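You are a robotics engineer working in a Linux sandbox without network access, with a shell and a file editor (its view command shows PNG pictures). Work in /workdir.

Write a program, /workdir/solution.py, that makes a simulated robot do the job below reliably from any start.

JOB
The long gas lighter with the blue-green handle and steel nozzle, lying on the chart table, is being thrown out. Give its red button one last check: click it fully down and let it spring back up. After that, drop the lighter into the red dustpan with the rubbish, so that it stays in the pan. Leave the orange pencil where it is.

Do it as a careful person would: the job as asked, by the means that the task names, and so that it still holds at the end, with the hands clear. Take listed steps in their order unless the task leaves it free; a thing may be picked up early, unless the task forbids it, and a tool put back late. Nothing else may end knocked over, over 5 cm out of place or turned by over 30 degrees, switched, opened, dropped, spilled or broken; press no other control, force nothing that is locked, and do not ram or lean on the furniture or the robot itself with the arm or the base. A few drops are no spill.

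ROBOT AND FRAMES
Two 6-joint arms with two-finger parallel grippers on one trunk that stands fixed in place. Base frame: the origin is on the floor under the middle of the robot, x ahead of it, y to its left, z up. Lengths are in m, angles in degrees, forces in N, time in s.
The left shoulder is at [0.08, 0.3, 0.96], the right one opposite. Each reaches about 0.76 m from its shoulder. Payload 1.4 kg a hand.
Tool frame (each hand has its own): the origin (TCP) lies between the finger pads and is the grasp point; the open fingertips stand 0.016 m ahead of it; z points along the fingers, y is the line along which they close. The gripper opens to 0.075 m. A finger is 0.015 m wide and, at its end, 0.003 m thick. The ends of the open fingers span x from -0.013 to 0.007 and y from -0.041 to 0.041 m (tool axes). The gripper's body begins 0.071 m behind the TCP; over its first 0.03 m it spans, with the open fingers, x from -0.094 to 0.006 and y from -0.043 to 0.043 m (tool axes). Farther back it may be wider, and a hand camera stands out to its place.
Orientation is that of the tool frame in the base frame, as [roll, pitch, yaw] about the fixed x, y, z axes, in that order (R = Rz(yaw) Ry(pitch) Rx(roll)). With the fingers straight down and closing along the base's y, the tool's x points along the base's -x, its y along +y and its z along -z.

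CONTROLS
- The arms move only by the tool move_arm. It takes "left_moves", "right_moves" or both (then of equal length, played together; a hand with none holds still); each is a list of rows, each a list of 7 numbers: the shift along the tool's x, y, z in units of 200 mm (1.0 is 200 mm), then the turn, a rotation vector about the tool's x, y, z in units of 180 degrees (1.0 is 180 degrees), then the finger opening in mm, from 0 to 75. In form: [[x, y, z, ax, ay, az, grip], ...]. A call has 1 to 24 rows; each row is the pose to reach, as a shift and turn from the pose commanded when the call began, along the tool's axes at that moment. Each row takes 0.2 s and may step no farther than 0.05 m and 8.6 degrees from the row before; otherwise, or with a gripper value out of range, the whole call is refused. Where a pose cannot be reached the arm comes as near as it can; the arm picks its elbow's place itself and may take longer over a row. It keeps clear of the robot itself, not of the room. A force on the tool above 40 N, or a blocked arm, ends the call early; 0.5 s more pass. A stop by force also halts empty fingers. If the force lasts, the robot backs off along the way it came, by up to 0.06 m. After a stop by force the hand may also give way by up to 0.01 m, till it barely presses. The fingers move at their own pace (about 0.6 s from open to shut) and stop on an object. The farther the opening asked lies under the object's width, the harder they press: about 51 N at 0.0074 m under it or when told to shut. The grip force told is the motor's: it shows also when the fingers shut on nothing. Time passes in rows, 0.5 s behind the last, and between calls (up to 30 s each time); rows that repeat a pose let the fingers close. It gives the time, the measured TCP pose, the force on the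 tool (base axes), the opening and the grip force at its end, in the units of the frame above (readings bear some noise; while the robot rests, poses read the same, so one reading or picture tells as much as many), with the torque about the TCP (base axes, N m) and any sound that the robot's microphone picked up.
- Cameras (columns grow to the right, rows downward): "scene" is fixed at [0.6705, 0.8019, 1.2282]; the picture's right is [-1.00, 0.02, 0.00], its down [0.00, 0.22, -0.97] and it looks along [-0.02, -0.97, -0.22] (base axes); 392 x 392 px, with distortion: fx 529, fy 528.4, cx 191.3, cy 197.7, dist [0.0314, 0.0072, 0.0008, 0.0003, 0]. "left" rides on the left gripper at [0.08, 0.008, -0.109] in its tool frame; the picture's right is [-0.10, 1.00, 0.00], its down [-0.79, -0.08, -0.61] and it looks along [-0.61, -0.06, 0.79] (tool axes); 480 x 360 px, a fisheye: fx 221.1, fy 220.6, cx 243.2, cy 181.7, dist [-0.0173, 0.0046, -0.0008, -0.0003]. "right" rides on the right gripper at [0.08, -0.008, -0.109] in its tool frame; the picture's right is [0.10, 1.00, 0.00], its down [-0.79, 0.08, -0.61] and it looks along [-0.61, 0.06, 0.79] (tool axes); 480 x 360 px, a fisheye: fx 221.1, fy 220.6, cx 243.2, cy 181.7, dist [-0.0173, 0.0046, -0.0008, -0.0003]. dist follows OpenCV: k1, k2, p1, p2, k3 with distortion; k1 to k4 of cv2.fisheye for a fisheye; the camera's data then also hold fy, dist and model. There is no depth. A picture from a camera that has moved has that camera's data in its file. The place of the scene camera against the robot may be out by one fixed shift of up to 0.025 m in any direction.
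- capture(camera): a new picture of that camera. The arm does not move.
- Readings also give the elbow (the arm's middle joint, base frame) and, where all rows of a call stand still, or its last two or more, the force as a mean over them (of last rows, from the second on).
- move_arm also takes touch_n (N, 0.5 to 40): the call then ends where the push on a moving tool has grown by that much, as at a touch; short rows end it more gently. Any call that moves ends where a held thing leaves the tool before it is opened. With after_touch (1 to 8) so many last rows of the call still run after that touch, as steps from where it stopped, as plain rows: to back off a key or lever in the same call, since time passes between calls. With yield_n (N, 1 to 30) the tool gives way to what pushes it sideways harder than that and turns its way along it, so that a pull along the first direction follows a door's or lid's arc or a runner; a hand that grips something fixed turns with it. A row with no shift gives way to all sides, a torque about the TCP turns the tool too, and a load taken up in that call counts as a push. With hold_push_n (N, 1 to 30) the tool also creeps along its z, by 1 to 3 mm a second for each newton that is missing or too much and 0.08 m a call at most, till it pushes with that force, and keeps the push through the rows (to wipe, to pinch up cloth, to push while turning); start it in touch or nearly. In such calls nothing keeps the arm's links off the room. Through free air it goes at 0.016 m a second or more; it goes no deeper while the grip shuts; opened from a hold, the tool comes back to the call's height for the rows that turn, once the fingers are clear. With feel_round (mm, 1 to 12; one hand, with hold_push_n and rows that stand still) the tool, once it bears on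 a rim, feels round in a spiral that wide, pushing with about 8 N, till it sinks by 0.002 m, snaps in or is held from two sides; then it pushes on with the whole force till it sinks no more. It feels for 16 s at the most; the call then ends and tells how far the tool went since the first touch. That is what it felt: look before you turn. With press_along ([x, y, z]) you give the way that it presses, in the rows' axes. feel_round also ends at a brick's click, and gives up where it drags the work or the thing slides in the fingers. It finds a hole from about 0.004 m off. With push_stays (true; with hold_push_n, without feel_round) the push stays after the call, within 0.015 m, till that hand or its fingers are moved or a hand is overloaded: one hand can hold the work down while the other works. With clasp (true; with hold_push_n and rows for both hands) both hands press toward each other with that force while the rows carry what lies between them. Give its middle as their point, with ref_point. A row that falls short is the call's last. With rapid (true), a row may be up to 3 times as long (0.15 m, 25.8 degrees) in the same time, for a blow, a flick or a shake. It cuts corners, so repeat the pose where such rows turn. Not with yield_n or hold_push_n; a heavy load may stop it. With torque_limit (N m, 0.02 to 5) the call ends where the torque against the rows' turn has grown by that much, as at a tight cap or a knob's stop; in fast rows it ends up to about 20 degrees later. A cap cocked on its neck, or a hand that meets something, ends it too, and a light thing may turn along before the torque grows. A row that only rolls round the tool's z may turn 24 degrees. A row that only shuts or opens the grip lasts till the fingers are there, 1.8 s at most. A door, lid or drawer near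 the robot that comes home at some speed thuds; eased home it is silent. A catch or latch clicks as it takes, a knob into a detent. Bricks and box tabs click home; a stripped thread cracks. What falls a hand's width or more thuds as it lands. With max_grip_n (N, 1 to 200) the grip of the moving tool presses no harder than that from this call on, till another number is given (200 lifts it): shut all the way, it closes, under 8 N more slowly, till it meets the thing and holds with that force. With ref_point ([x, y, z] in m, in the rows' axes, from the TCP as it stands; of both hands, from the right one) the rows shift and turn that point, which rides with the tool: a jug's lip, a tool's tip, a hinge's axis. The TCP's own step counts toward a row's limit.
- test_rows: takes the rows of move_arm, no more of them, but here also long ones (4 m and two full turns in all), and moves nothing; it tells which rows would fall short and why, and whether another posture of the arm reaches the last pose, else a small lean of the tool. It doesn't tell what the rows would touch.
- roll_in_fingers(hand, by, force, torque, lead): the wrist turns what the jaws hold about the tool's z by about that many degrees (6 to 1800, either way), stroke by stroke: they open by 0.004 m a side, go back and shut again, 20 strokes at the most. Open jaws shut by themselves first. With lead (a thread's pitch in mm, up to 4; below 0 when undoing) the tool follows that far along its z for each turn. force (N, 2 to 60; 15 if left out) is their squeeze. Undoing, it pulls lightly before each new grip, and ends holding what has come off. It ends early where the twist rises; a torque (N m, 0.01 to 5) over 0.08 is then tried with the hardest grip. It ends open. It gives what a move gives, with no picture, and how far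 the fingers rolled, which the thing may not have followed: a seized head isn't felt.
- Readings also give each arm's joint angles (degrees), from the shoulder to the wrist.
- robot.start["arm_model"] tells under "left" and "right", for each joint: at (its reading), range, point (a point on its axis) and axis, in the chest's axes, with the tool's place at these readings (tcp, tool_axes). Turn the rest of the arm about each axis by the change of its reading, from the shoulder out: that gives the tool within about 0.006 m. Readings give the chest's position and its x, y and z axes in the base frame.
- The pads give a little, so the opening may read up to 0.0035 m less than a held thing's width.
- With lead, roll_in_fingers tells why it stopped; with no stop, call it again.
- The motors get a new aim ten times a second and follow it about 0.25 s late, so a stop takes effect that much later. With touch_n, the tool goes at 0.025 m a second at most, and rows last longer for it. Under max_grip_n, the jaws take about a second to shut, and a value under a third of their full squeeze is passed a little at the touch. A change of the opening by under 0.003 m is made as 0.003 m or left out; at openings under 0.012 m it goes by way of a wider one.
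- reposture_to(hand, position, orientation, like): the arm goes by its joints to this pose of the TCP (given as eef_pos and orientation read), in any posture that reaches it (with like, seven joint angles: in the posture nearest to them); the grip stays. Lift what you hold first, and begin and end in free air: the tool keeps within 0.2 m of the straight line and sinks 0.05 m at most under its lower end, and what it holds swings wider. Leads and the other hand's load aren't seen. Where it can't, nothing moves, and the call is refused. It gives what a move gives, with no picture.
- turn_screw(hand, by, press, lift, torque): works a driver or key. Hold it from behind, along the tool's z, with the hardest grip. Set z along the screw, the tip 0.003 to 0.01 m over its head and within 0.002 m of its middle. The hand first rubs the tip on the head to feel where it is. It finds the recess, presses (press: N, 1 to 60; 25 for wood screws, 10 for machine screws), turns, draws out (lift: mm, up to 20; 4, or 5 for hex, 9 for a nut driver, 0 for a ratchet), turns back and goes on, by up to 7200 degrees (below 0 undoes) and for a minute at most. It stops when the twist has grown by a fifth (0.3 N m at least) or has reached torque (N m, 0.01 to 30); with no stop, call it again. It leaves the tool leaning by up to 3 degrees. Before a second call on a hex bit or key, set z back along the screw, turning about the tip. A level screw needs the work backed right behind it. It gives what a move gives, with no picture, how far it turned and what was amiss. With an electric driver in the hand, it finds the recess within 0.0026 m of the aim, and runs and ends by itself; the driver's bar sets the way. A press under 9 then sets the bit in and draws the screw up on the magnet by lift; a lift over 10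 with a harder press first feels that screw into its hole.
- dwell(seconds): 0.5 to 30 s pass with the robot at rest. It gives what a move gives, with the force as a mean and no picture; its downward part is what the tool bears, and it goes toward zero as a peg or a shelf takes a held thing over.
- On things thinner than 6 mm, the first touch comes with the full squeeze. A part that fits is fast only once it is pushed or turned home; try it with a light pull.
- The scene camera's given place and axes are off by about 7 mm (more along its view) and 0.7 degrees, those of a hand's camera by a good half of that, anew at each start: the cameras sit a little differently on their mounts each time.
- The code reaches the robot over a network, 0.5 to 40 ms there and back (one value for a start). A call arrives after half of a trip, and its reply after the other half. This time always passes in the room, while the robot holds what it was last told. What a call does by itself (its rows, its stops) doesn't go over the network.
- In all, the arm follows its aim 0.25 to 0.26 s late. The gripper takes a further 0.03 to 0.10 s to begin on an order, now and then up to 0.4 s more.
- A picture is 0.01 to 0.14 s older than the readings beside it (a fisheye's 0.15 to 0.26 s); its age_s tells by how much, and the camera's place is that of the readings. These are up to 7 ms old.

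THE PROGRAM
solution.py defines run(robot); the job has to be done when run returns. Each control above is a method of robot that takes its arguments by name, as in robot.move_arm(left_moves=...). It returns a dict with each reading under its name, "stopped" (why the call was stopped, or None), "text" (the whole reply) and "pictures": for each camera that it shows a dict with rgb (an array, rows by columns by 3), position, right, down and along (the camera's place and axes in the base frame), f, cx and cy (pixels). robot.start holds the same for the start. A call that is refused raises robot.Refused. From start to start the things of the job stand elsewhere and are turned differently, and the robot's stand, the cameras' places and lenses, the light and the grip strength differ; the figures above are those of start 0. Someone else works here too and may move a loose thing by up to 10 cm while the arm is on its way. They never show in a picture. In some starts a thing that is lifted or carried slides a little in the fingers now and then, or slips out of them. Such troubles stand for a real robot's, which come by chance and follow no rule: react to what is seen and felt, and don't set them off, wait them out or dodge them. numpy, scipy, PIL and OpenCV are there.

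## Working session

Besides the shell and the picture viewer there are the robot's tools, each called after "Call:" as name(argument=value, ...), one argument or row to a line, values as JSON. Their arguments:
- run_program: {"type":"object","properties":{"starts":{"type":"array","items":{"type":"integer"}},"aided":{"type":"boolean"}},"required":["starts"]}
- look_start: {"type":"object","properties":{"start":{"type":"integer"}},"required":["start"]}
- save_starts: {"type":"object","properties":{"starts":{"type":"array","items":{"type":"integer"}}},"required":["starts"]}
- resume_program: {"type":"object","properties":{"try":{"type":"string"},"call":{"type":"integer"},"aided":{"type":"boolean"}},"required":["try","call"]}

Start 0 reads:
time: 0.0
left_eef_pos: [0.3977, 0.2977, 0.8856]
left_orientation: [-179.6, 0.2, 179.5]
left_wrist_force: [-0.7, -0.6, 0.2]
left_wrist_torque: [-0.01, 0.01, 0.0]
left_gripper_width: 0.075
left_gripper_force: 0.2
left_joint angles: [0.2, 26.6, 0.0, 93.2, 59.9, 89.6, -0.3]
left_elbow: [0.198, 0.299, 1.1961]
right_eef_pos: [0.3974, -0.2991, 0.8846]
right_orientation: [179.6, 0.2, -179.8]
right_wrist_force: [-0.6, 0.2, -0.6]
right_wrist_torque: [-0.03, 0.01, 0.01]
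right_gripper_width: 0.075
right_gripper_force: 0.1
right_joint angles: [0.0, 26.7, 0.0, 93.4, 59.8, 89.6, -0.3]
right_elbow: [0.1989, -0.3, 1.196]
chest position: [0.0, -0.0, 0.9602]
chest axes: [[1.0, 0.0, 0.0], [0.0, 1.0, 0.0], [0.0, 0.0, 1.0]]
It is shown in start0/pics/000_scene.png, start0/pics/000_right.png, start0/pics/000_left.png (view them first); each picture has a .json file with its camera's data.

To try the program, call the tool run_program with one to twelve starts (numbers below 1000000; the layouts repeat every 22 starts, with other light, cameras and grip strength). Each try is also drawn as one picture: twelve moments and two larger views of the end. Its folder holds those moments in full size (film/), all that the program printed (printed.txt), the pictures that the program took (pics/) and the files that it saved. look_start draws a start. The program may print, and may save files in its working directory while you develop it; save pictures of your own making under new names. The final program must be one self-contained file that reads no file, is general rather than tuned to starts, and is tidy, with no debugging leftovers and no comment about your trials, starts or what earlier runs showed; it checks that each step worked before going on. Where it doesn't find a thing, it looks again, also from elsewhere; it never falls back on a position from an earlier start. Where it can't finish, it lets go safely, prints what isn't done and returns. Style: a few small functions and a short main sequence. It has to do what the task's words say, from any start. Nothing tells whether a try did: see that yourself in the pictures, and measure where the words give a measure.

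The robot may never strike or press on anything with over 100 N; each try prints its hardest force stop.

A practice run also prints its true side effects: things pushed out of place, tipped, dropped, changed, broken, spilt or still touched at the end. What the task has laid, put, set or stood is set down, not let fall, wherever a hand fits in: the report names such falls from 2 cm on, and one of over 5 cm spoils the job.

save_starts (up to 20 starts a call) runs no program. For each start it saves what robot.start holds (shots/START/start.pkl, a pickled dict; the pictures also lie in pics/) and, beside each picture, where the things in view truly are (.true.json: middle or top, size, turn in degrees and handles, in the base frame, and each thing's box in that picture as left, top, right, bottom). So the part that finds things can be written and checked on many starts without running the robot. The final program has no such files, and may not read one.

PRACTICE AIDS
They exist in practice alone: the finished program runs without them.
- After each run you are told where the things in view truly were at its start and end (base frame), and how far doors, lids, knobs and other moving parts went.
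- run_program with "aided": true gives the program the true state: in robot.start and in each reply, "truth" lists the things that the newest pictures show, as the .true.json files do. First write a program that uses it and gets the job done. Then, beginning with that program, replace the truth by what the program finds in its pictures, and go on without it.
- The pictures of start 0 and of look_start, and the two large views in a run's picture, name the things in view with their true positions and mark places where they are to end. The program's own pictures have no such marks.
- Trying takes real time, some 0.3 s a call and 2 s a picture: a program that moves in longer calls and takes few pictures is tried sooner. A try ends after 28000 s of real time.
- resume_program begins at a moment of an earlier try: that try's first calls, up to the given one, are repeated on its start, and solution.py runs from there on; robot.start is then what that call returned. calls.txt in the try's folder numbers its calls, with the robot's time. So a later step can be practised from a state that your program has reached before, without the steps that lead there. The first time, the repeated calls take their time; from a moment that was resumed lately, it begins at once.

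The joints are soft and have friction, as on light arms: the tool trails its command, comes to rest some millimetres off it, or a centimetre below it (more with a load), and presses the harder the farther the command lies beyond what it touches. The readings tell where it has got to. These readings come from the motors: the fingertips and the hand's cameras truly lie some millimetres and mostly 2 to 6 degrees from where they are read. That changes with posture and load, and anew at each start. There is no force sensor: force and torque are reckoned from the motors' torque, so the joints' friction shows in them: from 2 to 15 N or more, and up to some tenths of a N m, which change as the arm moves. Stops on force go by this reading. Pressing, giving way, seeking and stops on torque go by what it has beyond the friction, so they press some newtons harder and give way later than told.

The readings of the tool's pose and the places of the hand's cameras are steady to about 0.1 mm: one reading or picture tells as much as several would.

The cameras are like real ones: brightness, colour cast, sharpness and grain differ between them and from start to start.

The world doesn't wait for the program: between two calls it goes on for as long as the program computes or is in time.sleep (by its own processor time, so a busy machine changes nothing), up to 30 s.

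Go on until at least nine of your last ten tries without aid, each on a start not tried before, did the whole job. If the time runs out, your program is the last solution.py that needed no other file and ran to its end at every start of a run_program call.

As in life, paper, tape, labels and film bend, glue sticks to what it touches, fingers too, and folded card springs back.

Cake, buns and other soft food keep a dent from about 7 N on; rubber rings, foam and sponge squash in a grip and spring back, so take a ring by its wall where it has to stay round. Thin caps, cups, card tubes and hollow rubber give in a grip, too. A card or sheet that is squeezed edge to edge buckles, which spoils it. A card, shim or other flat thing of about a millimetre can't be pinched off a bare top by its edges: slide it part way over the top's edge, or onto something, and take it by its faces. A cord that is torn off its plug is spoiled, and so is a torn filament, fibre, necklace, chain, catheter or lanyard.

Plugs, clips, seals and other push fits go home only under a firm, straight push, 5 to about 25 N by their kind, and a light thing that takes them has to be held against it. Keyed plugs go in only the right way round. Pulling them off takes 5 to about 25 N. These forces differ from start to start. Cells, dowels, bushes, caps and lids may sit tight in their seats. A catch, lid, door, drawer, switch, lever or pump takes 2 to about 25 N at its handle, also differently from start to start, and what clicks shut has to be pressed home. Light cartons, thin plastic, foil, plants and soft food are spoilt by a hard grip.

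```bash
cd /workdir; ls -laR . | head -50; cat start0/pics/*.json; nproc; python3 -c "import cv2, scipy, numpy; print(cv2.__version__, scipy.__version__, numpy.__version__)"; pip list 2>/dev/null
```

```text
.:
total 16
drwxr-xr-x  4 agent agent 4096 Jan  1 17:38 .
drwxr-xr-x 22 root  root  4096 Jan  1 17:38 ..
drwxr-xr-x  2 agent agent 4096 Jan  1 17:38 pics
drwxr-xr-x  3 agent agent 4096 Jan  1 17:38 start0

./pics:
total 8
drwxr-xr-x 2 agent agent 4096 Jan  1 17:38 .
drwxr-xr-x 4 agent agent 4096 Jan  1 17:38 ..

./start0:
total 12
drwxr-xr-x 3 agent agent 4096 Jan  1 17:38 .
drwxr-xr-x 4 agent agent 4096 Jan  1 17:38 ..
drwxr-xr-x 2 agent agent 4096 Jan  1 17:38 pics

./start0/pics:
total 820
drwxr-xr-x 2 agent agent   4096 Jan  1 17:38 .
drwxr-xr-x 3 agent agent   4096 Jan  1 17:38 ..
-rw-r--r-- 1 agent agent    275 Jan  1  1970 000_left.json
-rw-r--r-- 1 agent agent 271162 Jan  1  1970 000_left.png
-rw-r--r-- 1 agent agent    276 Jan  1  1970 000_right.json
-rw-r--r-- 1 agent agent 284387 Jan  1  1970 000_right.png
-rw-r--r-- 1 agent agent    273 Jan  1  1970 000_scene.json
-rw-r--r-- 1 agent agent 255115 Jan  1  1970 000_scene.png
{"position": [0.3165, 0.3067, 0.9946], "right": [0.1085, 0.994, -0.0058], "down": [0.7841, -0.082, 0.6151], "along": [0.611, -0.0712, -0.7884], "f": 221.1, "cx": 243.2, "cy": 181.7, "fy": 220.6, "dist": [-0.0173, 0.0046, -0.0008, -0.0003], "model": "fisheye", "age_s": 0.211}{"position": [0.3178, -0.3081, 0.9934], "right": [-0.0996, 0.9951, 0.0073], "down": [0.7856, 0.0741, 0.6143], "along": [0.6107, 0.0669, -0.789], "f": 221.1, "cx": 243.2, "cy": 181.7, "fy": 220.6, "dist": [-0.0173, 0.0046, -0.0008, -0.0003], "model": "fisheye", "age_s": 0.179}{"position": [0.6705, 0.8019, 1.2282], "right": [-0.9998, 0.022, 0.0], "down": [0.0049, 0.2221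, -0.975], "along": [-0.0214, -0.9748, -0.2221], "f": 529.0, "cx": 191.3, "cy": 197.7, "fy": 528.4, "dist": [0.0314, 0.0072, 0.0008, 0.0003, 0], "model": "radial", "age_s": 0.028}2
4.12.0 1.16.1 2.3.5
```

View /workdir/start0/pics/000_scene.png

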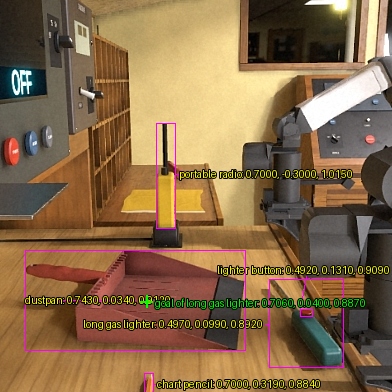

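View /workdir/start0/pics/000_right.png

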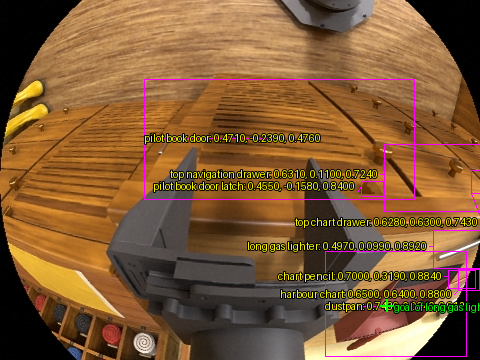

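View /workdir/start0/pics/000_left.png

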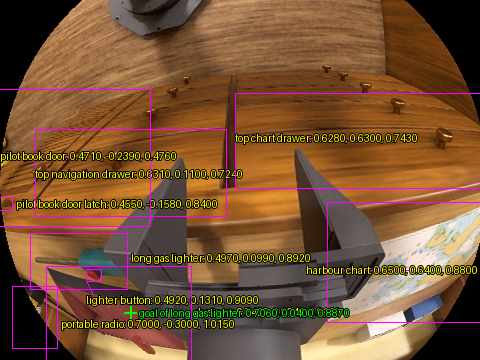

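Call:
save_starts(
  starts=[0,1,2,3,4,5,6,7,8,9,10,11,12,13,14,15,16,17,18,19],
)

```text
shots/0: start.pkl, pics/000_scene.true.json, pics/000_right.true.json, pics/000_left.true.json
shots/1: start.pkl, pics/000_scene.true.json, pics/000_right.true.json, pics/000_left.true.json
shots/2: start.pkl, pics/000_scene.true.json, pics/000_right.true.json, pics/000_left.true.json
shots/3: start.pkl, pics/000_scene.true.json, pics/000_right.true.json, pics/000_left.true.json
shots/4: start.pkl, pics/000_scene.true.json, pics/000_right.true.json, pics/000_left.true.json
shots/5: start.pkl, pics/000_scene.true.json, pics/000_right.true.json, pics/000_left.true.json
shots/6: start.pkl, pics/000_scene.true.json, pics/000_right.true.json, pics/000_left.true.json
shots/7: start.pkl, pics/000_scene.true.json, pics/000_right.true.json, pics/000_left.true.json
shots/8: start.pkl, pics/000_scene.true.json, pics/000_right.true.json, pics/000_left.true.json
shots/9: start.pkl, pics/000_scene.true.json, pics/000_right.true.json, pics/000_left.true.json
shots/10: start.pkl, pics/000_scene.true.json, pics/000_right.true.json, pics/000_left.true.json
shots/11: start.pkl, pics/000_scene.true.json, pics/000_right.true.json, pics/000_left.true.json
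shots/12: start.pkl, pics/000_scene.true.json, pics/000_right.true.json, pics/000_left.true.json
shots/13: start.pkl, pics/000_scene.true.json, pics/000_right.true.json, pics/000_left.true.json
shots/14: start.pkl, pics/000_scene.true.json, pics/000_right.true.json, pics/000_left.true.json
shots/15: start.pkl, pics/000_scene.true.json, pics/000_right.true.json, pics/000_left.true.json
shots/16: start.pkl, pics/000_scene.true.json, pics/000_right.true.json, pics/000_left.true.json
shots/17: start.pkl, pics/000_scene.true.json, pics/000_right.true.json, pics/000_left.true.json
shots/18: start.pkl, pics/000_scene.true.json, pics/000_right.true.json, pics/000_left.true.json
shots/19: start.pkl, pics/000_scene.true.json, pics/000_right.true.json, pics/000_left.true.json
```

Call:
save_starts(
  starts=[20,21,22,23,24,25,26,27,28,29,30,31,32,33,34,35,36,37,38,39],
)

```text
shots/20: start.pkl, pics/000_scene.true.json, pics/000_right.true.json, pics/000_left.true.json
shots/21: start.pkl, pics/000_scene.true.json, pics/000_right.true.json, pics/000_left.true.json
shots/22: start.pkl, pics/000_scene.true.json, pics/000_right.true.json, pics/000_left.true.json
shots/23: start.pkl, pics/000_scene.true.json, pics/000_right.true.json, pics/000_left.true.json
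shots/24: start.pkl, pics/000_scene.true.json, pics/000_right.true.json, pics/000_left.true.json
shots/25: start.pkl, pics/000_scene.true.json, pics/000_right.true.json, pics/000_left.true.json
shots/26: start.pkl, pics/000_scene.true.json, pics/000_right.true.json, pics/000_left.true.json
shots/27: start.pkl, pics/000_scene.true.json, pics/000_right.true.json, pics/000_left.true.json
shots/28: start.pkl, pics/000_scene.true.json, pics/000_right.true.json, pics/000_left.true.json
shots/29: start.pkl, pics/000_scene.true.json, pics/000_right.true.json, pics/000_left.true.json
shots/30: start.pkl, pics/000_scene.true.json, pics/000_right.true.json, pics/000_left.true.json
shots/31: start.pkl, pics/000_scene.true.json, pics/000_right.true.json, pics/000_left.true.json
shots/32: start.pkl, pics/000_scene.true.json, pics/000_right.true.json, pics/000_left.true.json
shots/33: start.pkl, pics/000_scene.true.json, pics/000_right.true.json, pics/000_left.true.json
shots/34: start.pkl, pics/000_scene.true.json, pics/000_right.true.json, pics/000_left.true.json
shots/35: start.pkl, pics/000_scene.true.json, pics/000_right.true.json, pics/000_left.true.json
shots/36: start.pkl, pics/000_scene.true.json, pics/000_right.true.json, pics/000_left.true.json
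shots/37: start.pkl, pics/000_scene.true.json, pics/000_right.true.json, pics/000_left.true.json
shots/38: start.pkl, pics/000_scene.true.json, pics/000_right.true.json, pics/000_left.true.json
shots/39: start.pkl, pics/000_scene.true.json, pics/000_right.true.json, pics/000_left.true.json
```

```bash
cd /workdir; ls -R shots/0; cat shots/0/pics/000_scene.true.json; echo; cat shots/0/pics/000_left.true.json; echo; python3 -c "
import pickle
d=pickle.load(open('shots/0/start.pkl','rb'))
for k,v in d.items():
    if k=='pictures':
        for c,p in v.items(): print(c,{a:(b if a!='rgb' else b.shape) for a,b in p.items()})
    else: print(k,':',v)
"
```

```text
shots/0:
pics
start.pkl

shots/0/pics:
000_left.json
000_left.png
000_left.true.json
000_right.json
000_right.png
000_right.true.json
000_scene.json
000_scene.png
000_scene.true.json
{"time_s": 0.0, "things": [{"name": "lighter button", "centre": [0.492, 0.131, 0.909], "handles": [[0.492, 0.131, 0.911]], "moves": "slides", "axis": [0.0, 0.0, -1.0], "now": -0.0, "shut_open": [0.0, 0.003], "box": [300, 309, 312, 316]}, {"name": "long gas lighter", "centre": [0.497, 0.099, 0.892], "size": [0.255, 0.028, 0.024], "yaw": -83.0, "tilt": 0, "foot_top_z": [0.88, 0.904], "handles": [[0.487, 0.176, 0.892]], "box": [269, 279, 343, 367]}, {"name": "dustpan", "centre": [0.743, 0.034, 0.912], "size": [0.343, 0.245, 0.064], "yaw": 171.0, "tilt": 0, "foot_top_z": [0.88, 0.944], "handles": [[0.861, 0.017, 0.929]], "box": [25, 250, 245, 350]}, {"name": "pilot book door latch", "centre": [0.455, -0.158, 0.84], "handles": [[0.452, -0.158, 0.84]], "moves": "turns", "axis": [1.0, 0.0, 0.0], "pivot": [0.48, -0.158, 0.84], "now": 0.0, "shut_open": [0.0, 90.0]}, {"name": "chart pencil", "centre": [0.7, 0.319, 0.884], "size": [0.16, 0.008, 0.008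], "yaw": -90.0, "tilt": 1, "foot_top_z": [0.88, 0.888], "box": [144, 373, 153, 399]}, {"name": "portable radio", "centre": [0.7, -0.3, 1.015], "size": [0.058, 0.038, 0.24], "yaw": -90.0, "tilt": 0, "foot_top_z": [0.895, 1.135], "box": [156, 123, 175, 228]}, {"name": "top navigation drawer", "centre": [0.631, 0.11, 0.724], "handles": [[0.439, 0.11, 0.747]], "moves": "slides", "axis": [-1.0, 0.0, 0.0], "now": 0.0, "shut_open": [0.0, 0.336]}, {"name": "pilot book door", "centre": [0.471, -0.239, 0.476], "handles": [[0.439, -0.096, 0.74]], "moves": "turns", "axis": [0.0, 0.0, 1.0], "pivot": [0.464, -0.412, 0.121], "now": 0.0, "shut_open": [0.0, 105.0]}, {"name": "harbour chart", "centre": [0.65, 0.64, 0.88], "corners": [[0.811, 0.438, 0.881], [0.789, 0.858, 0.88], [0.489, 0.842, 0.88], [0.511, 0.422, 0.88]], "top_z": 0.881, "own_corners": [[0.489, 0.842, 0.88], [0.511, 0.422, 0.88], [0.811, 0.438, 0.881], [0.789, 0.858, 0.88]], "lies_open": 1.0}, {"name": "top chart drawer", "centre": [0.628, 0.63, 0.743], "handles": [[0.439, 0.63, 0.765]], "moves": "slides", "axis": [-1.0, 0.0, 0.0], "now": 0.0, "shut_open": [0.0, 0.336]}]}
{"time_s": 0.0, "things": [{"name": "lighter button", "centre": [0.492, 0.131, 0.909], "handles": [[0.492, 0.131, 0.911]], "moves": "slides", "axis": [0.0, 0.0, -1.0], "now": -0.0, "shut_open": [0.0, 0.003], "box": [86, 269, 101, 281]}, {"name": "long gas lighter", "centre": [0.497, 0.099, 0.892], "size": [0.255, 0.028, 0.024], "yaw": -83.0, "tilt": 0, "foot_top_z": [0.88, 0.904], "handles": [[0.487, 0.176, 0.892]], "box": [30, 233, 127, 289]}, {"name": "dustpan", "centre": [0.743, 0.034, 0.912], "size": [0.343, 0.245, 0.064], "yaw": 171.0, "tilt": 0, "foot_top_z": [0.88, 0.944], "handles": [[0.861, 0.017, 0.929]], "box": [46, 266, 191, 361]}, {"name":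 "pilot book door latch", "centre": [0.455, -0.158, 0.84], "handles": [[0.452, -0.158, 0.84]], "moves": "turns", "axis": [1.0, 0.0, 0.0], "pivot": [0.48, -0.158, 0.84], "now": 0.0, "shut_open": [0.0, 90.0], "box": [-1, 197, 12, 210]}, {"name": "chart pencil", "centre": [0.7, 0.319, 0.884], "size": [0.16, 0.008, 0.008], "yaw": -90.0, "tilt": 1, "foot_top_z": [0.88, 0.888]}, {"name": "portable radio", "centre": [0.7, -0.3, 1.015], "size": [0.058, 0.038, 0.24], "yaw": -90.0, "tilt": 0, "foot_top_z": [0.895, 1.135], "box": [12, 286, 57, 348]}, {"name": "top navigation drawer", "centre": [0.631, 0.11, 0.724], "handles": [[0.439, 0.11, 0.747]], "moves": "slides", "axis": [-1.0, 0.0, 0.0], "now": 0.0, "shut_open": [0.0, 0.336], "box": [35, 129, 226, 216]}, {"name": "pilot book door", "centre": [0.471, -0.239, 0.476], "handles": [[0.439, -0.096, 0.74]], "moves": "turns", "axis": [0.0, 0.0, 1.0], "pivot": [0.464, -0.412, 0.121], "now": 0.0, "shut_open": [0.0, 105.0], "box": [-2, 89, 150, 226]}, {"name": "harbour chart", "centre": [0.65, 0.64, 0.88], "corners": [[0.811, 0.438, 0.881], [0.789, 0.858, 0.88], [0.489, 0.842, 0.88], [0.511, 0.422, 0.88]], "top_z": 0.881, "own_corners": [[0.489, 0.842, 0.88], [0.511, 0.422, 0.88], [0.811, 0.438, 0.881], [0.789, 0.858, 0.88]], "lies_open": 1.0, "box": [327, 202, 489, 322]}, {"name": "top chart drawer", "centre": [0.628, 0.63, 0.743], "handles": [[0.439, 0.63, 0.765]], "moves": "slides", "axis": [-1.0, 0.0, 0.0], "now": 0.0, "shut_open": [0.0, 0.336], "box": [235, 93, 490, 188]}]}
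stopped : None
text : time: 0.0
left_eef_pos: [0.3977, 0.2977, 0.8856]
left_orientation: [-179.6, 0.2, 179.5]
left_wrist_force: [-0.7, -0.6, 0.2]
left_wrist_torque: [-0.01, 0.01, 0.0]
left_gripper_width: 0.075
left_gripper_force: 0.2
left_joint angles: [0.2, 26.6, 0.0, 93.2, 59.9, 89.6, -0.3]
left_elbow: [0.198, 0.299, 1.1961]
right_eef_pos: [0.3974, -0.2991, 0.8846]
right_orientation: [179.6, 0.2, -179.8]
right_wrist_force: [-0.6, 0.2, -0.6]
right_wrist_torque: [-0.03, 0.01, 0.01]
right_gripper_width: 0.075
right_gripper_force: 0.1
right_joint angles: [0.0, 26.7, 0.0, 93.4, 59.8, 89.6, -0.3]
right_elbow: [0.1989, -0.3, 1.196]
chest position: [0.0, -0.0, 0.9602]
chest axes: [[1.0, 0.0, 0.0], [0.0, 1.0, 0.0], [0.0, 0.0, 1.0]]
time : 0.0
left_eef_pos : [0.3977, 0.2977, 0.8856]
left_orientation : [-179.6, 0.2, 179.5]
left_wrist_force : [-0.7, -0.6, 0.2]
left_wrist_torque : [-0.01, 0.01, 0.0]
left_gripper_width : 0.075
left_gripper_force : 0.2
left_joint angles : [0.2, 26.6, 0.0, 93.2, 59.9, 89.6, -0.3]
left_elbow : [0.198, 0.299, 1.1961]
right_eef_pos : [0.3974, -0.2991, 0.8846]
right_orientation : [179.6, 0.2, -179.8]
right_wrist_force : [-0.6, 0.2, -0.6]
right_wrist_torque : [-0.03, 0.01, 0.01]
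right_gripper_width : 0.075
right_gripper_force : 0.1
right_joint angles : [0.0, 26.7, 0.0, 93.4, 59.8, 89.6, -0.3]
right_elbow : [0.1989, -0.3, 1.196]
chest position : [0.0, -0.0, 0.9602]
chest axes : [[1.0, 0.0, 0.0], [0.0, 1.0, 0.0], [0.0, 0.0, 1.0]]
scene {'position': array([0.6705, 0.8019, 1.2282]), 'right': array([-0.9998,  0.022 ,  0.    ]), 'down': array([ 0.0049,  0.2221, -0.975 ]), 'along': array([-0.0214, -0.9748, -0.2221]), 'f': 529.0, 'cx': 191.3, 'cy': 197.7, 'fy': 528.4, 'dist': array([0.0314, 0.0072, 0.0008, 0.0003, 0.    ]), 'model': 'radial', 'age_s': 0.028, 'rgb': (392, 392, 3)}
right {'position': array([ 0.3178, -0.3081,  0.9934]), 'right': array([-0.0996,  0.9951,  0.0073]), 'down': array([0.7856, 0.0741, 0.6143]), 'along': array([ 0.6107,  0.0669, -0.789 ]), 'f': 221.1, 'cx': 243.2, 'cy': 181.7, 'fy': 220.6, 'dist': array([-0.0173,  0.0046, -0.0008, -0.0003]), 'model': 'fisheye', 'age_s': 0.179, 'rgb': (360, 480, 3)}
left {'position': array([0.3165, 0.3067, 0.9946]), 'right': array([ 0.1085,  0.994 , -0.0058]), 'down': array([ 0.7841, -0.082 ,  0.6151]), 'along': array([ 0.611 , -0.0712, -0.7884]), 'f': 221.1, 'cx': 243.2, 'cy': 181.7, 'fy': 220.6, 'dist': array([-0.0173,  0.0046, -0.0008, -0.0003]), 'model': 'fisheye', 'age_s': 0.211, 'rgb': (360, 480, 3)}
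arm_model : {'left': {'at': [0.22, 26.63, 0.0, 93.23, 59.89, 89.59, -0.32], 'range': [[-148.0, 173.0], [-88.0, 118.0], [0.0, 0.0], [2.0, 175.0], [-88.0, 88.0], [2.0, 178.0], [-118.0, 118.0]], 'point': [[0.06, 0.3, -0.0409], [0.08, 0.2999, 0.0], [0.08, 0.2999, 0.0], [0.1983, 0.2995, 0.236], [0.4407, 0.2985, 0.166], [0.4805, 0.2984, 0.0922], [0.4411, 0.2983, 0.0567]], 'axis': [[0.0, 0.0, -1.0], [0.0038, 1.0, 0.0], [0.0, 0.0, 0.0], [0.0038, 1.0, 0.0], [0.0038, 1.0, 0.0], [1.0, -0.0038, 0.0043], [-0.0042, 0.0071, 1.0]], 'slides': [False, False, False, False, False, False, False], 'tcp': [0.3977, 0.2978, -0.0744], 'tool_axes': [[-0.9999, 0.0094, -0.0043], [0.0095, 0.9999, -0.0071], [0.0042, -0.0071, -1.0]]}, 'right': {'at': [-0.05, 26.71, 0.0, 93.37, 59.75, 89.6, -0.26], 'range': [[-148.0, 173.0], [-88.0, 118.0], [0.0, 0.0], [2.0, 175.0], [-88.0, 88.0], [2.0, 178.0], [-118.0, 118.0]], 'point': [[0.06, -0.3, -0.0409], [0.08, -0.3, 0.0], [0.08, -0.3, 0.0], [0.1987, -0.3001, 0.2358], [0.4408, -0.3003, 0.1649], [0.4805, -0.3004, 0.0911], [0.4411, -0.3001, 0.0556]], 'axis': [[0.0, 0.0, 1.0], [0.0009, 1.0, 0.0], [0.0, 0.0, 0.0], [0.0009, 1.0, 0.0], [0.0009, 1.0, 0.0], [-1.0, 0.0009, -0.003], [0.003, 0.0069, -1.0]], 'slides': [False, False, False, False, False, False, False], 'tcp': [0.3975, -0.2993, -0.0755], 'tool_axes': [[-1.0, -0.0036, -0.003], [-0.0036, 1.0, 0.0069], [0.003, 0.0069, -1.0]]}}
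```

```bash
cd /workdir; cat > tbl.py <<'E'
import pickle,json,numpy as np
from PIL import Image
ims=[]
for s in range(40):
    d=pickle.load(open(f'shots/{s}/start.pkl','rb'))
    T={}
    for c in ['scene','left','right']:
        for t in json.load(open(f'shots/{s}/pics/000_{c}.true.json'))['things']:
            T.setdefault(t['name'],t)
    print(s,'cam',d['pictures']['scene']['position'],d['pictures']['scene']['along'],d['pictures']['scene']['f'],d['pictures']['scene']['rgb'].shape,'L',d['left_eef_pos'],'R',d['right_eef_pos'],d['chest position'])
    for n in ['long gas lighter','lighter button','dustpan','chart pencil','portable radio']:
        t=T.get(n)
        if t: print('    ',n,t['centre'],t.get('size'),t.get('yaw'),t.get('foot_top_z'),t.get('handles'),t.get('box'),t.get('shut_open',''))
    print('     others',[n for n in T if n not in ['long gas lighter','lighter button','dustpan','chart pencil','portable radio']])
    ims.append(d['pictures']['scene']['rgb'])
for k in range(0,40,12):
    sub=ims[k:k+12]
    W=Image.new('RGB',(4*400,3*400))
    for i,im in enumerate(sub): W.paste(Image.fromarray(im),((i%4)*400,(i//4)*400))
    W.save(f'/tmp/m{k}.png')
E
python3 tbl.py | head -170
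```

```text
0 cam [0.6705 0.8019 1.2282] [-0.0214 -0.9748 -0.2221] 529.0 (392, 392, 3) L [0.3977, 0.2977, 0.8856] R [0.3974, -0.2991, 0.8846] [0.0, -0.0, 0.9602]
     long gas lighter [0.497, 0.099, 0.892] [0.255, 0.028, 0.024] -83.0 [0.88, 0.904] [[0.487, 0.176, 0.892]] [269, 279, 343, 367] 
     lighter button [0.492, 0.131, 0.909] None None None [[0.492, 0.131, 0.911]] [300, 309, 312, 316] [0.0, 0.003]
     dustpan [0.743, 0.034, 0.912] [0.343, 0.245, 0.064] 171.0 [0.88, 0.944] [[0.861, 0.017, 0.929]] [25, 250, 245, 350] 
     chart pencil [0.7, 0.319, 0.884] [0.16, 0.008, 0.008] -90.0 [0.88, 0.888] None [144, 373, 153, 399] 
     portable radio [0.7, -0.3, 1.015] [0.058, 0.038, 0.24] -90.0 [0.895, 1.135] None [156, 123, 175, 228] 
     others ['pilot book door latch', 'top navigation drawer', 'pilot book door', 'harbour chart', 'top chart drawer']
1 cam [ 0.7637 -0.7571  1.3868] [-0.3182  0.8796 -0.3537] 529.0 (392, 392, 3) L [0.3079, 0.3002, 0.8858] R [0.3081, -0.3007, 0.8849] [-0.0001, -0.0, 0.96]
     long gas lighter [0.436, 0.142, 0.892] [0.255, 0.028, 0.024] -90.0 [0.88, 0.904] [[0.436, 0.22, 0.892]] [166, 234, 215, 295] 
     lighter button [0.436, 0.175, 0.909] None None None [[0.436, 0.175, 0.911]] [193, 246, 200, 251] [0.0, 0.003]
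     dustpan [0.691, -0.036, 0.912] [0.343, 0.245, 0.064] 162.0 [0.88, 0.944] [[0.803, -0.074, 0.929]] [173, 280, 394, 396] 
     chart pencil [0.616, 0.28, 0.884] [0.16, 0.008, 0.008] -90.0 [0.88, 0.888] None [283, 235, 297, 267] 
     portable radio [0.65, -0.3, 1.015] [0.058, 0.038, 0.24] -90.0 [0.895, 1.135] None [216, 276, 261, 399] 
     others ['pilot book door latch', 'top navigation drawer', 'pilot book door', 'harbour chart']
2 cam [ 0.6491 -0.8183  1.3534] [-0.0753  0.9184 -0.3885] 432.7 (392, 392, 3) L [0.3072, 0.302, 0.8857] R [0.3074, -0.3014, 0.8848] [-0.0001, 0.0, 0.96]
     long gas lighter [0.46, 0.179, 0.892] [0.255, 0.028, 0.024] 98.0 [0.88, 0.904] [[0.471, 0.102, 0.892]] [131, 190, 145, 238] 
     lighter button [0.465, 0.147, 0.909] None None None [[0.465, 0.147, 0.911]] [135, 208, 142, 212] [0.0, 0.003]
     dustpan [0.71, -0.128, 0.912] [0.343, 0.245, 0.064] 88.0 [0.88, 0.944] [[0.706, -0.246, 0.929]] [172, 241, 317, 330] 
     chart pencil [0.71, 0.23, 0.884] [0.16, 0.008, 0.008] -90.0 [0.88, 0.888] None [236, 196, 240, 222] 
     portable radio [0.65, -0.35, 1.015] [0.058, 0.038, 0.24] -90.0 [0.895, 1.135] None [188, 219, 221, 379] 
     others ['pilot book door latch', 'top navigation drawer', 'harbour chart', 'top chart drawer', 'pilot book door']
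3 cam [-0.0553 -1.0628  1.2707] [ 0.6274  0.7391 -0.2451] 406.7 (392, 392, 3) L [0.3973, 0.3013, 0.8858] R [0.3005, -0.2437, 0.8844] [-0.0002, 0.0003, 0.96]
     long gas lighter [0.611, -0.253, 0.892] [0.255, 0.028, 0.024] -66.0 [0.88, 0.904] [[0.579, -0.182, 0.892]] [149, 229, 237, 249] 
     lighter button [0.598, -0.224, 0.909] None None None [[0.598, -0.224, 0.911]] None [0.0, 0.003]
     dustpan [0.566, -0.569, 0.912] [0.343, 0.245, 0.064] -135.0 [0.88, 0.944] [[0.649, -0.485, 0.929]] [214, 235, 366, 342] 
     others ['pilot book door latch', 'top navigation drawer', 'third navigation drawer']
4 cam [0.8232 1.1611 1.3037] [-0.1836 -0.9555 -0.231 ] 529.0 (392, 392, 3) L [0.3969, 0.2968, 0.894] R [0.4014, -0.3002, 0.8904] [-0.0001, -0.0, 0.9601]
     long gas lighter [0.564, 0.239, 0.892] [0.255, 0.028, 0.024] 101.0 [0.88, 0.904] [[0.579, 0.163, 0.892]] [200, 266, 268, 322] 
     lighter button [0.57, 0.207, 0.909] None None None [[0.57, 0.207, 0.911]] [221, 276, 229, 281] [0.0, 0.003]
     dustpan [0.657, -0.092, 0.912] [0.343, 0.245, 0.064] -90.0 [0.88, 0.944] [[0.657, 0.027, 0.929]] [108, 226, 213, 257] 
     chart pencil [0.7, 0.19, 0.884] [0.16, 0.008, 0.008] -90.0 [0.88, 0.888] None [153, 277, 166, 311] 
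     portable radio [0.7, -0.35, 1.015] [0.058, 0.038, 0.24] -90.0 [0.895, 1.135] None [126, 135, 141, 212] 
     others ['pilot book door latch', 'top navigation drawer', 'harbour chart', 'top chart drawer', 'pilot book door']
5 cam [-0.2881  0.9132  1.425 ] [ 0.7796 -0.4758 -0.4072] 529.0 (392, 392, 3) L [0.1587, 0.5329, 0.9809] R [0.3978, -0.3003, 0.8844] [-0.0, -0.0001, 0.9601]
     long gas lighter [0.343, 0.589, 0.892] [0.255, 0.028, 0.024] -123.0 [0.88, 0.904] [[0.385, 0.654, 0.892]] [70, 310, 218, 332] 
     lighter button [0.361, 0.616, 0.909] None None None [[0.361, 0.616, 0.911]] [126, 309, 136, 317] [0.0, 0.003]
     dustpan [0.576, 0.488, 0.912] [0.343, 0.245, 0.064] 62.0 [0.88, 0.944] [[0.521, 0.383, 0.929]] [46, 203, 213, 286] 
     chart pencil [0.446, 0.771, 0.884] [0.16, 0.008, 0.008] -45.0 [0.88, 0.888] None [-11, 300, 44, 365] 
     others ['top navigation drawer', 'harbour chart', 'plotter power button', 'plotter mark button']
6 cam [ 0.6973 -0.7527  1.4113] [-0.1582  0.8657 -0.4749] 448.2 (392, 392, 3) L [0.3063, 0.3006, 0.8853] R [0.3057, -0.3005, 0.8842] [0.0, 0.0, 0.9601]
     long gas lighter [0.444, 0.065, 0.892] [0.255, 0.028, 0.024] -93.0 [0.88, 0.904] [[0.449, 0.142, 0.892]] [123, 197, 167, 263] 
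     lighter button [0.446, 0.097, 0.909] None None None [[0.446, 0.097, 0.911]] [147, 212, 154, 216] [0.0, 0.003]
     dustpan [0.705, -0.064, 0.912] [0.343, 0.245, 0.064] -94.0 [0.88, 0.944] [[0.713, 0.054, 0.929]] [175, 211, 335, 364] 
     chart pencil [0.706, 0.23, 0.884] [0.16, 0.008, 0.008] -90.0 [0.88, 0.888] None [265, 188, 271, 217] 
     portable radio [0.65, -0.35, 1.015] [0.058, 0.038, 0.24] -90.0 [0.895, 1.135] None [193, 258, 231, 399] 
     others ['pilot book door latch', 'top navigation drawer', 'harbour chart', 'top chart drawer', 'pilot book door']
7 cam [ 0.6081 -1.1361  1.4315] [-0.0966  0.9373 -0.335 ] 529.0 (392, 392, 3) L [0.3072, 0.3007, 0.8846] R [0.3056, -0.298, 0.8844] [0.0001, 0.0001, 0.96]
     long gas lighter [0.397, -0.037, 0.892] [0.255, 0.028, 0.024] -105.0 [0.88, 0.904] [[0.417, 0.038, 0.892]] [135, 226, 181, 272] 
     lighter button [0.405, -0.006, 0.909] None None None [[0.405, -0.006, 0.911]] [158, 235, 165, 240] [0.0, 0.003]
     dustpan [0.649, -0.102, 0.912] [0.343, 0.245, 0.064] -90.0 [0.88, 0.944] [[0.649, 0.017, 0.929]] [203, 218, 333, 318] 
     chart pencil [0.692, 0.18, 0.884] [0.16, 0.008, 0.008] -90.0 [0.88, 0.888] None [276, 210, 282, 234] 
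     portable radio [0.6, -0.4, 1.015] [0.058, 0.038, 0.24] -90.0 [0.895, 1.135] None [227, 213, 254, 346] 
     others ['pilot book door latch', 'harbour chart', 'top chart drawer', 'top navigation drawer', 'pilot book door', 'fourth chart drawer']
8 cam [ 0.3627 -0.7256  1.4102] [ 0.3353  0.8398 -0.427 ] 399.3 (392, 392, 3) L [0.3972, 0.3004, 0.8857] R [0.3979, -0.301, 0.8845] [-0.0, 0.0, 0.9599]
     long gas lighter [0.544, 0.278, 0.892] [0.255, 0.028, 0.024] 169.0 [0.88, 0.904] [[0.62, 0.263, 0.892]] [88, 203, 169, 217] 
     dustpan [0.676, -0.059, 0.912] [0.343, 0.245, 0.064] -31.0 [0.88, 0.944] [[0.574, 0.003, 0.929]] [161, 225, 298, 317] 
     chart pencil [0.799, 0.23, 0.884] [0.16, 0.008, 0.008] -90.0 [0.88, 0.888] None [201, 195, 225, 218] 
     portable radio [0.7, -0.35, 1.015] [0.058, 0.038, 0.24] -90.0 [0.895, 1.135] None [290, 235, 342, 368] 
     others ['pilot book door latch', 'top navigation drawer', 'harbour chart', 'top chart drawer', 'pilot book door']
9 cam [ 0.6495 -0.8441  1.369 ] [-0.0207  0.9126 -0.4084] 418.1 (392, 392, 3) L [0.3056, 0.298, 0.8856] R [0.3065, -0.3014, 0.8844] [-0.0, 0.0, 0.9599]
     long gas lighter [0.499, 0.17, 0.892] [0.255, 0.028, 0.024] 99.0 [0.88, 0.904] [[0.512, 0.093, 0.892]] [130, 190, 142, 235] 
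     lighter button [0.504, 0.138, 0.909] None None None [[0.504, 0.138, 0.911]] [132, 207, 139, 211] [0.0, 0.003]
     dustpan [0.699, -0.187, 0.912] [0.343, 0.245, 0.064] -173.0 [0.88, 0.944] [[0.817, -0.172, 0.929]] [119, 242, 307, 351] 
     chart pencil [0.65, 0.115, 0.884] [0.16, 0.008, 0.008] -90.0 [0.88, 0.888] None [190, 208, 194, 237] 
     portable radio [0.65, -0.4, 1.015] [0.058, 0.038, 0.24] -90.0 [0.895, 1.135] None [167, 235, 200, 389] 
     others ['pilot book door latch', 'harbour chart', 'top chart drawer', 'pilot book door', 'top navigation drawer']
10 cam [ 0.6999 -0.7709  1.3601] [-0.1516  0.915  -0.3739] 529.0 (392, 392, 3) L [0.3068, 0.3004, 0.8841] R [0.3089, -0.3002, 0.885] [0.0001, 0.0001, 0.96]
     long gas lighter [0.575, 0.267, 0.892] [0.255, 0.028, 0.024] -148.0 [0.88, 0.904] [[0.64, 0.308, 0.892]] [171, 206, 282, 232] 
     lighter button [0.602, 0.284, 0.909] None None None [[0.602, 0.284, 0.911]] [237, 208, 245, 212] [0.0, 0.003]
     dustpan [0.644, -0.04, 0.912] [0.343, 0.245, 0.064] 90.0 [0.88, 0.944] [[0.645, -0.158, 0.929]] [167, 252, 331, 330] 
     portable radio [0.65, -0.3, 1.015] [0.058, 0.038, 0.24] -90.0 [0.895, 1.135] None [214, 236, 257, 399] 
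     others ['pilot book door latch', 'top navigation drawer', 'pilot book door', 'harbour chart', 'top chart drawer']
11 cam [0.7622 1.2026 1.2489] [-0.1882 -0.968  -0.166 ] 529.0 (392, 392, 3) L [0.3053, 0.2996, 0.8847] R [0.3064, -0.2995, 0.8845] [0.0001, -0.0002, 0.96]
     long gas lighter [0.486, 0.282, 0.892] [0.255, 0.028, 0.024] 163.0 [0.88, 0.904] [[0.56, 0.259, 0.892]] [179, 277, 315, 295] 
     lighter button [0.517, 0.272, 0.909] None None None [[0.517, 0.272, 0.911]] [225, 276, 233, 281] [0.0, 0.003]
     dustpan [0.699, -0.052, 0.912] [0.343, 0.245, 0.064] -90.0 [0.88, 0.944] [[0.699, 0.067, 0.929]] [70, 230, 174, 259] 
     chart pencil [0.742, 0.23, 0.884] [0.16, 0.008, 0.008] -90.0 [0.88, 0.888] None [106, 277, 113, 308] 
     portable radio [0.65, -0.35, 1.015] [0.058, 0.038, 0.24] -90.0 [0.895, 1.135] None [124, 138, 139, 212] 
     others ['pilot book door latch', 'top navigation drawer', 'harbour chart', 'top chart drawer', 'pilot book door']
12 cam [-0.0804 -1.4579  1.6023] [ 0.327   0.8689 -0.3716] 529.0 (392, 392, 3) L [0.3064, 0.3004, 0.8852] R [0.3064, -0.3004, 0.8845] [-0.0002, -0.0, 0.96]
     long gas lighter [0.387, 0.042, 0.892] [0.255, 0.028, 0.024] -90.0 [0.88, 0.904] [[0.387, 0.12, 0.892]] [154, 203, 181, 233] 
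     lighter button [0.387, 0.075, 0.909] None None None [[0.387, 0.075, 0.911]] None [0.0, 0.003]
     dustpan [0.56, -0.165, 0.912] [0.343, 0.245, 0.064] -90.0 [0.88, 0.944] [[0.559, -0.047, 0.929]] [208, 214, 311, 276] 
     chart pencil [0.567, 0.18, 0.884] [0.16, 0.008, 0.008] -90.0 [0.88, 0.888] None None 
     portable radio [0.6, -0.4, 1.015] [0.058, 0.038, 0.24] -90.0 [0.895, 1.135] None [287, 188, 313, 271] 
     others ['pilot book door latch', 'harbour chart', 'top chart drawer', 'top navigation drawer', 'pilot book door', 'fourth chart drawer']
13 cam [ 0.7425 -0.7767  1.2681] [-0.1645  0.9494 -0.2674] 485.8 (392, 392, 3) L [0.3963, 0.3018, 0.8851] R [0.397, -0.301, 0.8847] [-0.0, 0.0002, 0.9601]
     long gas lighter [0.556, 0.0, 0.892] [0.255, 0.028, 0.024] -83.0 [0.88, 0.904] [[0.546, 0.077, 0.892]] [149, 246, 174, 313] 
     lighter button [0.551, 0.032, 0.909] None None None [[0.551, 0.032, 0.911]] [158, 258, 167, 263] [0.0, 0.003]
     dustpan [0.726, -0.052, 0.912] [0.343, 0.245, 0.064] -90.0 [0.88, 0.944] [[0.726, 0.067, 0.929]] [159, 236, 344, 373] 
     chart pencil [0.769, 0.23, 0.884] [0.16, 0.008, 0.008] -90.0 [0.88, 0.888] None [278, 230, 282, 256] 
     portable radio [0.7, -0.35, 1.015] [0.058, 0.038, 0.24] -90.0 [0.895, 1.135] None [195, 206, 238, 399] 
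     others ['pilot book door latch', 'top navigation drawer', 'harbour chart', 'top chart drawer', 'pilot book door']
14 cam [0.683  0.7814 1.2041] [-0.1253 -0.9727 -0.1953] 529.0 (392, 392, 3) L [0.3968, 0.301, 0.8845] R [0.3994, -0.303, 0.8842] [-0.0001, 0.0, 0.9599]
     long gas lighter [0.487, 0.092, 0.892] [0.255, 0.028, 0.024] -90.0 [0.88, 0.904] [[0.487, 0.17, 0.892]] [240, 283, 297, 366] 
     lighter button [0.487, 0.125, 0.909] None None None [[0.487, 0.125, 0.911]] [261, 310, 273, 317] [0.0, 0.003]
     dustpan [0.647, -0.083, 0.912] [0.343, 0.245, 0.064] -91.0 [0.88, 0.944] [[0.65, 0.035, 0.929]] [71, 256, 220, 299] 
     chart pencil [0.667, 0.23, 0.884] [0.16, 0.008, 0.008] -90.0 [0.88, 0.888] None [134, 347, 144, 399] 
     portable radio [0.7, -0.35, 1.015] [0.058, 0.038, 0.24] -90.0 [0.895, 1.135] None [108, 130, 127, 233] 
     others ['pilot book door latch', 'top navigation drawer', 'harbour chart', 'top chart drawer', 'pilot book door']
15 cam [ 0.7068 -0.7663  1.3311] [-0.3006  0.9073 -0.2938] 529.0 (392, 392, 3) L [0.3061, 0.2984, 0.8844] R [0.3026, -0.3023, 0.8842] [0.0, 0.0, 0.9598]
     long gas lighter [0.419, 0.256, 0.892] [0.255, 0.028, 0.024] 128.0 [0.88, 0.904] [[0.467, 0.195, 0.892]] [197, 235, 241, 281] 
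     lighter button [0.439, 0.23, 0.909] None None None [[0.439, 0.23, 0.911]] [220, 248, 227, 252] [0.0, 0.003]
     dustpan [0.617, -0.042, 0.912] [0.343, 0.245, 0.064] 160.0 [0.88, 0.944] [[0.729, -0.082, 0.929]] [155, 286, 394, 398] 
     chart pencil [0.73, 0.28, 0.884] [0.16, 0.008, 0.008] -90.0 [0.88, 0.888] None [367, 254, 372, 286] 
     portable radio [0.6, -0.3, 1.015] [0.058, 0.038, 0.24] -90.0 [0.895, 1.135] None [222, 255, 269, 399] 
     others ['pilot book door latch', 'top navigation drawer', 'pilot book door', 'harbour chart', 'top chart drawer']
16 cam [0.8722 1.125  1.321 ] [-0.2898 -0.9315 -0.2196] 529.0 (392, 392, 3) L [0.3986, 0.3025, 0.886] R [0.3966, -0.3026, 0.8841] [0.0001, -0.0001, 0.96]
     long gas lighter [0.598, 0.166, 0.892] [0.255, 0.028, 0.024] 152.0 [0.88, 0.904] [[0.667, 0.129, 0.892]] [113, 286, 240, 304] 
     lighter button [0.627, 0.15, 0.909] None None None [[0.627, 0.15, 0.911]] [156, 286, 163, 290] [0.0, 0.003]
     dustpan [0.617, -0.152, 0.912] [0.343, 0.245, 0.064] -30.0 [0.88, 0.944] [[0.514, -0.092, 0.929]] [65, 224, 201, 273] 
     chart pencil [0.782, 0.18, 0.884] [0.16, 0.008, 0.008] -90.0 [0.88, 0.888] None [78, 300, 90, 337] 
     portable radio [0.7, -0.4, 1.015] [0.058, 0.038, 0.24] -90.0 [0.895, 1.135] None [81, 144, 98, 222] 
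     others ['pilot book door latch', 'harbour chart', 'top chart drawer', 'top navigation drawer', 'pilot book door', 'fourth chart drawer']
17 cam [0.7356 1.1814 1.2515] [-0.1567 -0.9746 -0.1598] 529.0 (392, 392, 3) L [0.3049, 0.3005, 0.8843] R [0.3041, -0.3001, 0.8846] [0.0, 0.0, 0.96]
     long gas lighter [0.532, 0.195, 0.892] [0.255, 0.028, 0.024] 165.0 [0.88, 0.904] [[0.607, 0.175, 0.892]] [154, 281, 283, 296] 
     lighter button [0.563, 0.187, 0.909] None None None [[0.563, 0.187, 0.911]] [198, 278, 205, 282] [0.0, 0.003]
     dustpan [0.602, -0.084, 0.912] [0.343, 0.245, 0.064] 33.0 [0.88, 0.944] [[0.503, -0.149, 0.929]] [82, 226, 216, 286] 
     chart pencil [0.716, 0.23, 0.884] [0.16, 0.008, 0.008] -90.0 [0.88, 0.888] None [123, 291, 130, 323] 
     portable radio [0.65, -0.35, 1.015] [0.058, 0.038, 0.24] -90.0 [0.895, 1.135] None [133, 150, 148, 226] 
     others ['pilot book door latch', 'top navigation drawer', 'harbour chart', 'top chart drawer', 'pilot book door']
18 cam [0.4444 0.7852 1.4222] [ 0.0075 -0.9112 -0.412 ] 516.1 (392, 392, 3) L [0.3056, 0.2996, 0.8851] R [0.3056, -0.3013, 0.8843] [0.0001, 0.0001, 0.96]
     long gas lighter [0.47, 0.036, 0.892] [0.255, 0.028, 0.024] -90.0 [0.88, 0.904] [[0.47, 0.114, 0.892]] [179, 247, 197, 337] 
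     lighter button [0.47, 0.069, 0.909] None None None [[0.47, 0.069, 0.911]] [184, 284, 193, 291] [0.0, 0.003]
     dustpan [0.674, -0.117, 0.912] [0.343, 0.245, 0.064] -82.0 [0.88, 0.944] [[0.657, 0.001, 0.929]] [22, 208, 152, 273] 
     chart pencil [0.65, 0.174, 0.884] [0.16, 0.008, 0.008] -90.0 [0.88, 0.888] None [55, 310, 82, 382] 
     portable radio [0.65, -0.35, 1.015] [0.058, 0.038, 0.24] -90.0 [0.895, 1.135] None [104, 96, 126, 190] 
     others ['pilot book door latch', 'top navigation drawer', 'harbour chart', 'top chart drawer', 'pilot book door']
19 cam [ 0.6212 -0.7679  1.3341] [-0.1987  0.8956 -0.3981] 507.8 (392, 392, 3) L [0.306, 0.3002, 0.885] R [0.3057, -0.3003, 0.8842] [0.0, 0.0001, 0.96]
     long gas lighter [0.42, 0.014, 0.892] [0.255, 0.028, 0.024] -90.0 [0.88, 0.904] [[0.42, 0.092, 0.892]] [164, 203, 206, 274] 
     lighter button [0.42, 0.047, 0.909] None None None [[0.42, 0.047, 0.911]] [186, 217, 194, 221] [0.0, 0.003]
     dustpan [0.557, -0.127, 0.912] [0.343, 0.245, 0.064] -90.0 [0.88, 0.944] [[0.557, -0.008, 0.929]] [140, 213, 339, 389] 
     chart pencil [0.6, 0.152, 0.884] [0.16, 0.008, 0.008] -90.0 [0.88, 0.888] None [286, 199, 293, 235] 
     portable radio [0.6, -0.35, 1.015] [0.058, 0.038, 0.24] -90.0 [0.895, 1.135] None [248, 207, 294, 399] 
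     others ['pilot book door latch', 'top navigation drawer', 'harbour chart', 'top chart drawer', 'pilot book door']
20 cam [ 0.5516 -0.8046  1.2961] [ 0.149   0.95   -0.2743] 405.6 (392, 392, 3) L [0.3978, 0.2984, 0.8858] R [0.3985, -0.3034, 0.8847] [-0.0001, -0.0003, 0.96]
     long gas lighter [0.545, 0.245, 0.892] [0.255, 0.028, 0.024] 132.0 [0.88, 0.904] [[0.597, 0.188, 0.892]] [105, 226, 173, 254] 
     dustpan [0.713, -0.079, 0.912] [0.343, 0.245, 0.064] -163.0 [0.88, 0.944] [[0.827, -0.044, 0.929]] [134, 249, 293, 353] 
     chart pencil [0.731, 0.23, 0.884] [0.16, 0.008, 0.008] -90.0 [0.88, 0.888] None [198, 227, 210, 249] 
     portable radio [0.7, -0.35, 1.015] [0.058, 0.038, 0.24] -90.0 [0.895, 1.135] None [243, 222, 285, 386] 
     others ['pilot book door latch', 'top navigation drawer', 'harbour chart', 'top chart drawer', 'pilot book door']
21 cam [ 0.6176 -1.1786  1.3914] [-0.1157  0.9567 -0.2671] 529.0 (392, 392, 3) L [0.3064, 0.299, 0.885] R [0.3067, -0.3008, 0.8846] [-0.0001, -0.0, 0.96]
     long gas lighter [0.503, 0.17, 0.892] [0.255, 0.028, 0.024] 36.0 [0.88, 0.904] [[0.44, 0.125, 0.892]] [163, 240, 247, 263] 
     lighter button [0.476, 0.151, 0.909] None None None [[0.476, 0.151, 0.911]] None [0.0, 0.003]
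     dustpan [0.687, -0.128, 0.912] [0.343, 0.245, 0.064] 94.0 [0.88, 0.944] [[0.697, -0.246, 0.929]] [222, 274, 346, 325] 
     chart pencil [0.699, 0.23, 0.884] [0.16, 0.008, 0.008] -90.0 [0.88, 0.888] None [277, 238, 282, 258] 
     portable radio [0.6, -0.35, 1.015] [0.058, 0.038, 0.24] -90.0 [0.895, 1.135] None [224, 224, 249, 352] 
     others ['pilot book door latch', 'top navigation drawer', 'harbour chart', 'top chart drawer', 'pilot book door']
22 cam [-0.0975  0.8393  1.5276] [ 0.5181 -0.7242 -0.4551] 529.0 (392, 392, 3) L [0.3977, 0.3001, 0.8848] R [0.3975, -0.3027, 0.8844] [-0.0001, 0.0001, 0.9601]
     long gas lighter [0.497, 0.099, 0.892] [0.255, 0.028, 0.024] -83.0 [0.88, 0.904] [[0.487, 0.176, 0.892]] [139, 230, 192, 280] 
     lighter button [0.492, 0.131, 0.909] None None None [[0.492, 0.131, 0.911]] [150, 258, 158, 263] [0.0, 0.003]
     dustpan [0.743, 0.034, 0.912] [0.343, 0.245, 0.064] 171.0 [0.88, 0.944] [[0.861, 0.017, 0.929]] [45, 177, 184, 263] 
     chart pencil [0.7, 0.319, 0.884] [0.16, 0.008, 0.008] -90.0 [0.88, 0.888] None [-10, 261, 47, 298] 
     portable radio [0.7, -0.3, 1.015] [0.058, 0.038, 0.24] -90.0 [0.895, 1.135] None [182, 89, 204, 160] 
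     others ['pilot book door latch', 'top navigation drawer', 'pilot book door', 'harbour chart', 'top chart drawer']
23 cam [ 0.5571 -0.8275  1.2563] [ 0.0503  0.9754 -0.2147] 366.8 (392, 392, 3) L [0.308, 0.3, 0.8855] R [0.3077, -0.2982, 0.885] [-0.0001, 0.0001, 0.96]
     long gas lighter [0.436, 0.142, 0.892] [0.255, 0.028, 0.024] -90.0 [0.88, 0.904] [[0.436, 0.22, 0.892]] [126, 230, 143, 266] 
     lighter button [0.436, 0.175, 0.909] None None None [[0.436, 0.175, 0.911]] None [0.0, 0.003]
     dustpan [0.691, -0.036, 0.912] [0.343, 0.245, 0.064] 162.0 [0.88, 0.944] [[0.803, -0.074, 0.929]] [147, 240, 310, 299] 
     chart pencil [0.616, 0.28, 0.884] [0.16, 0.008, 0.008] -90.0 [0.88, 0.888] None [193, 225, 198, 241] 
     portable radio [0.65, -0.3, 1.015] [0.058, 0.038, 0.24] -90.0 [0.895, 1.135] None [221, 195, 251, 333] 
     others ['pilot book door latch', 'top navigation drawer', 'pilot book door']
24 cam [0.4976 0.8081 1.4124] [-0.0373 -0.8905 -0.4534] 486.5 (392, 392, 3) L [0.307, 0.3005, 0.8858] R [0.3074, -0.3005, 0.8848] [-0.0, 0.0002, 0.9599]
     long gas lighter [0.46, 0.179, 0.892] [0.255, 0.028, 0.024] 99.0 [0.88, 0.904] [[0.471, 0.102, 0.892]] [183, 252, 227, 359] 
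     lighter button [0.465, 0.147, 0.909] None None None [[0.465, 0.147, 0.911]] [195, 276, 205, 282] [0.0, 0.003]
     dustpan [0.71, -0.128, 0.912] [0.343, 0.245, 0.064] 88.0 [0.88, 0.944] [[0.706, -0.246, 0.929]] [-3, 163, 139, 263] 
     chart pencil [0.71, 0.23, 0.884] [0.16, 0.008, 0.008] -90.0 [0.88, 0.888] None [25, 297, 54, 373] 
     portable radio [0.65, -0.35, 1.015] [0.058, 0.038, 0.24] -90.0 [0.895, 1.135] None [105, 74, 125, 166] 
     others ['pilot book door latch', 'top navigation drawer', 'harbour chart', 'top chart drawer', 'pilot book door']
25 cam [-0.1476 -0.9863  1.3077] [ 0.7031  0.6549 -0.2771] 372.1 (392, 392, 3) L [0.3977, 0.3006, 0.8853] R [0.3003, -0.2438, 0.8844] [0.0001, 0.0001, 0.96]
```

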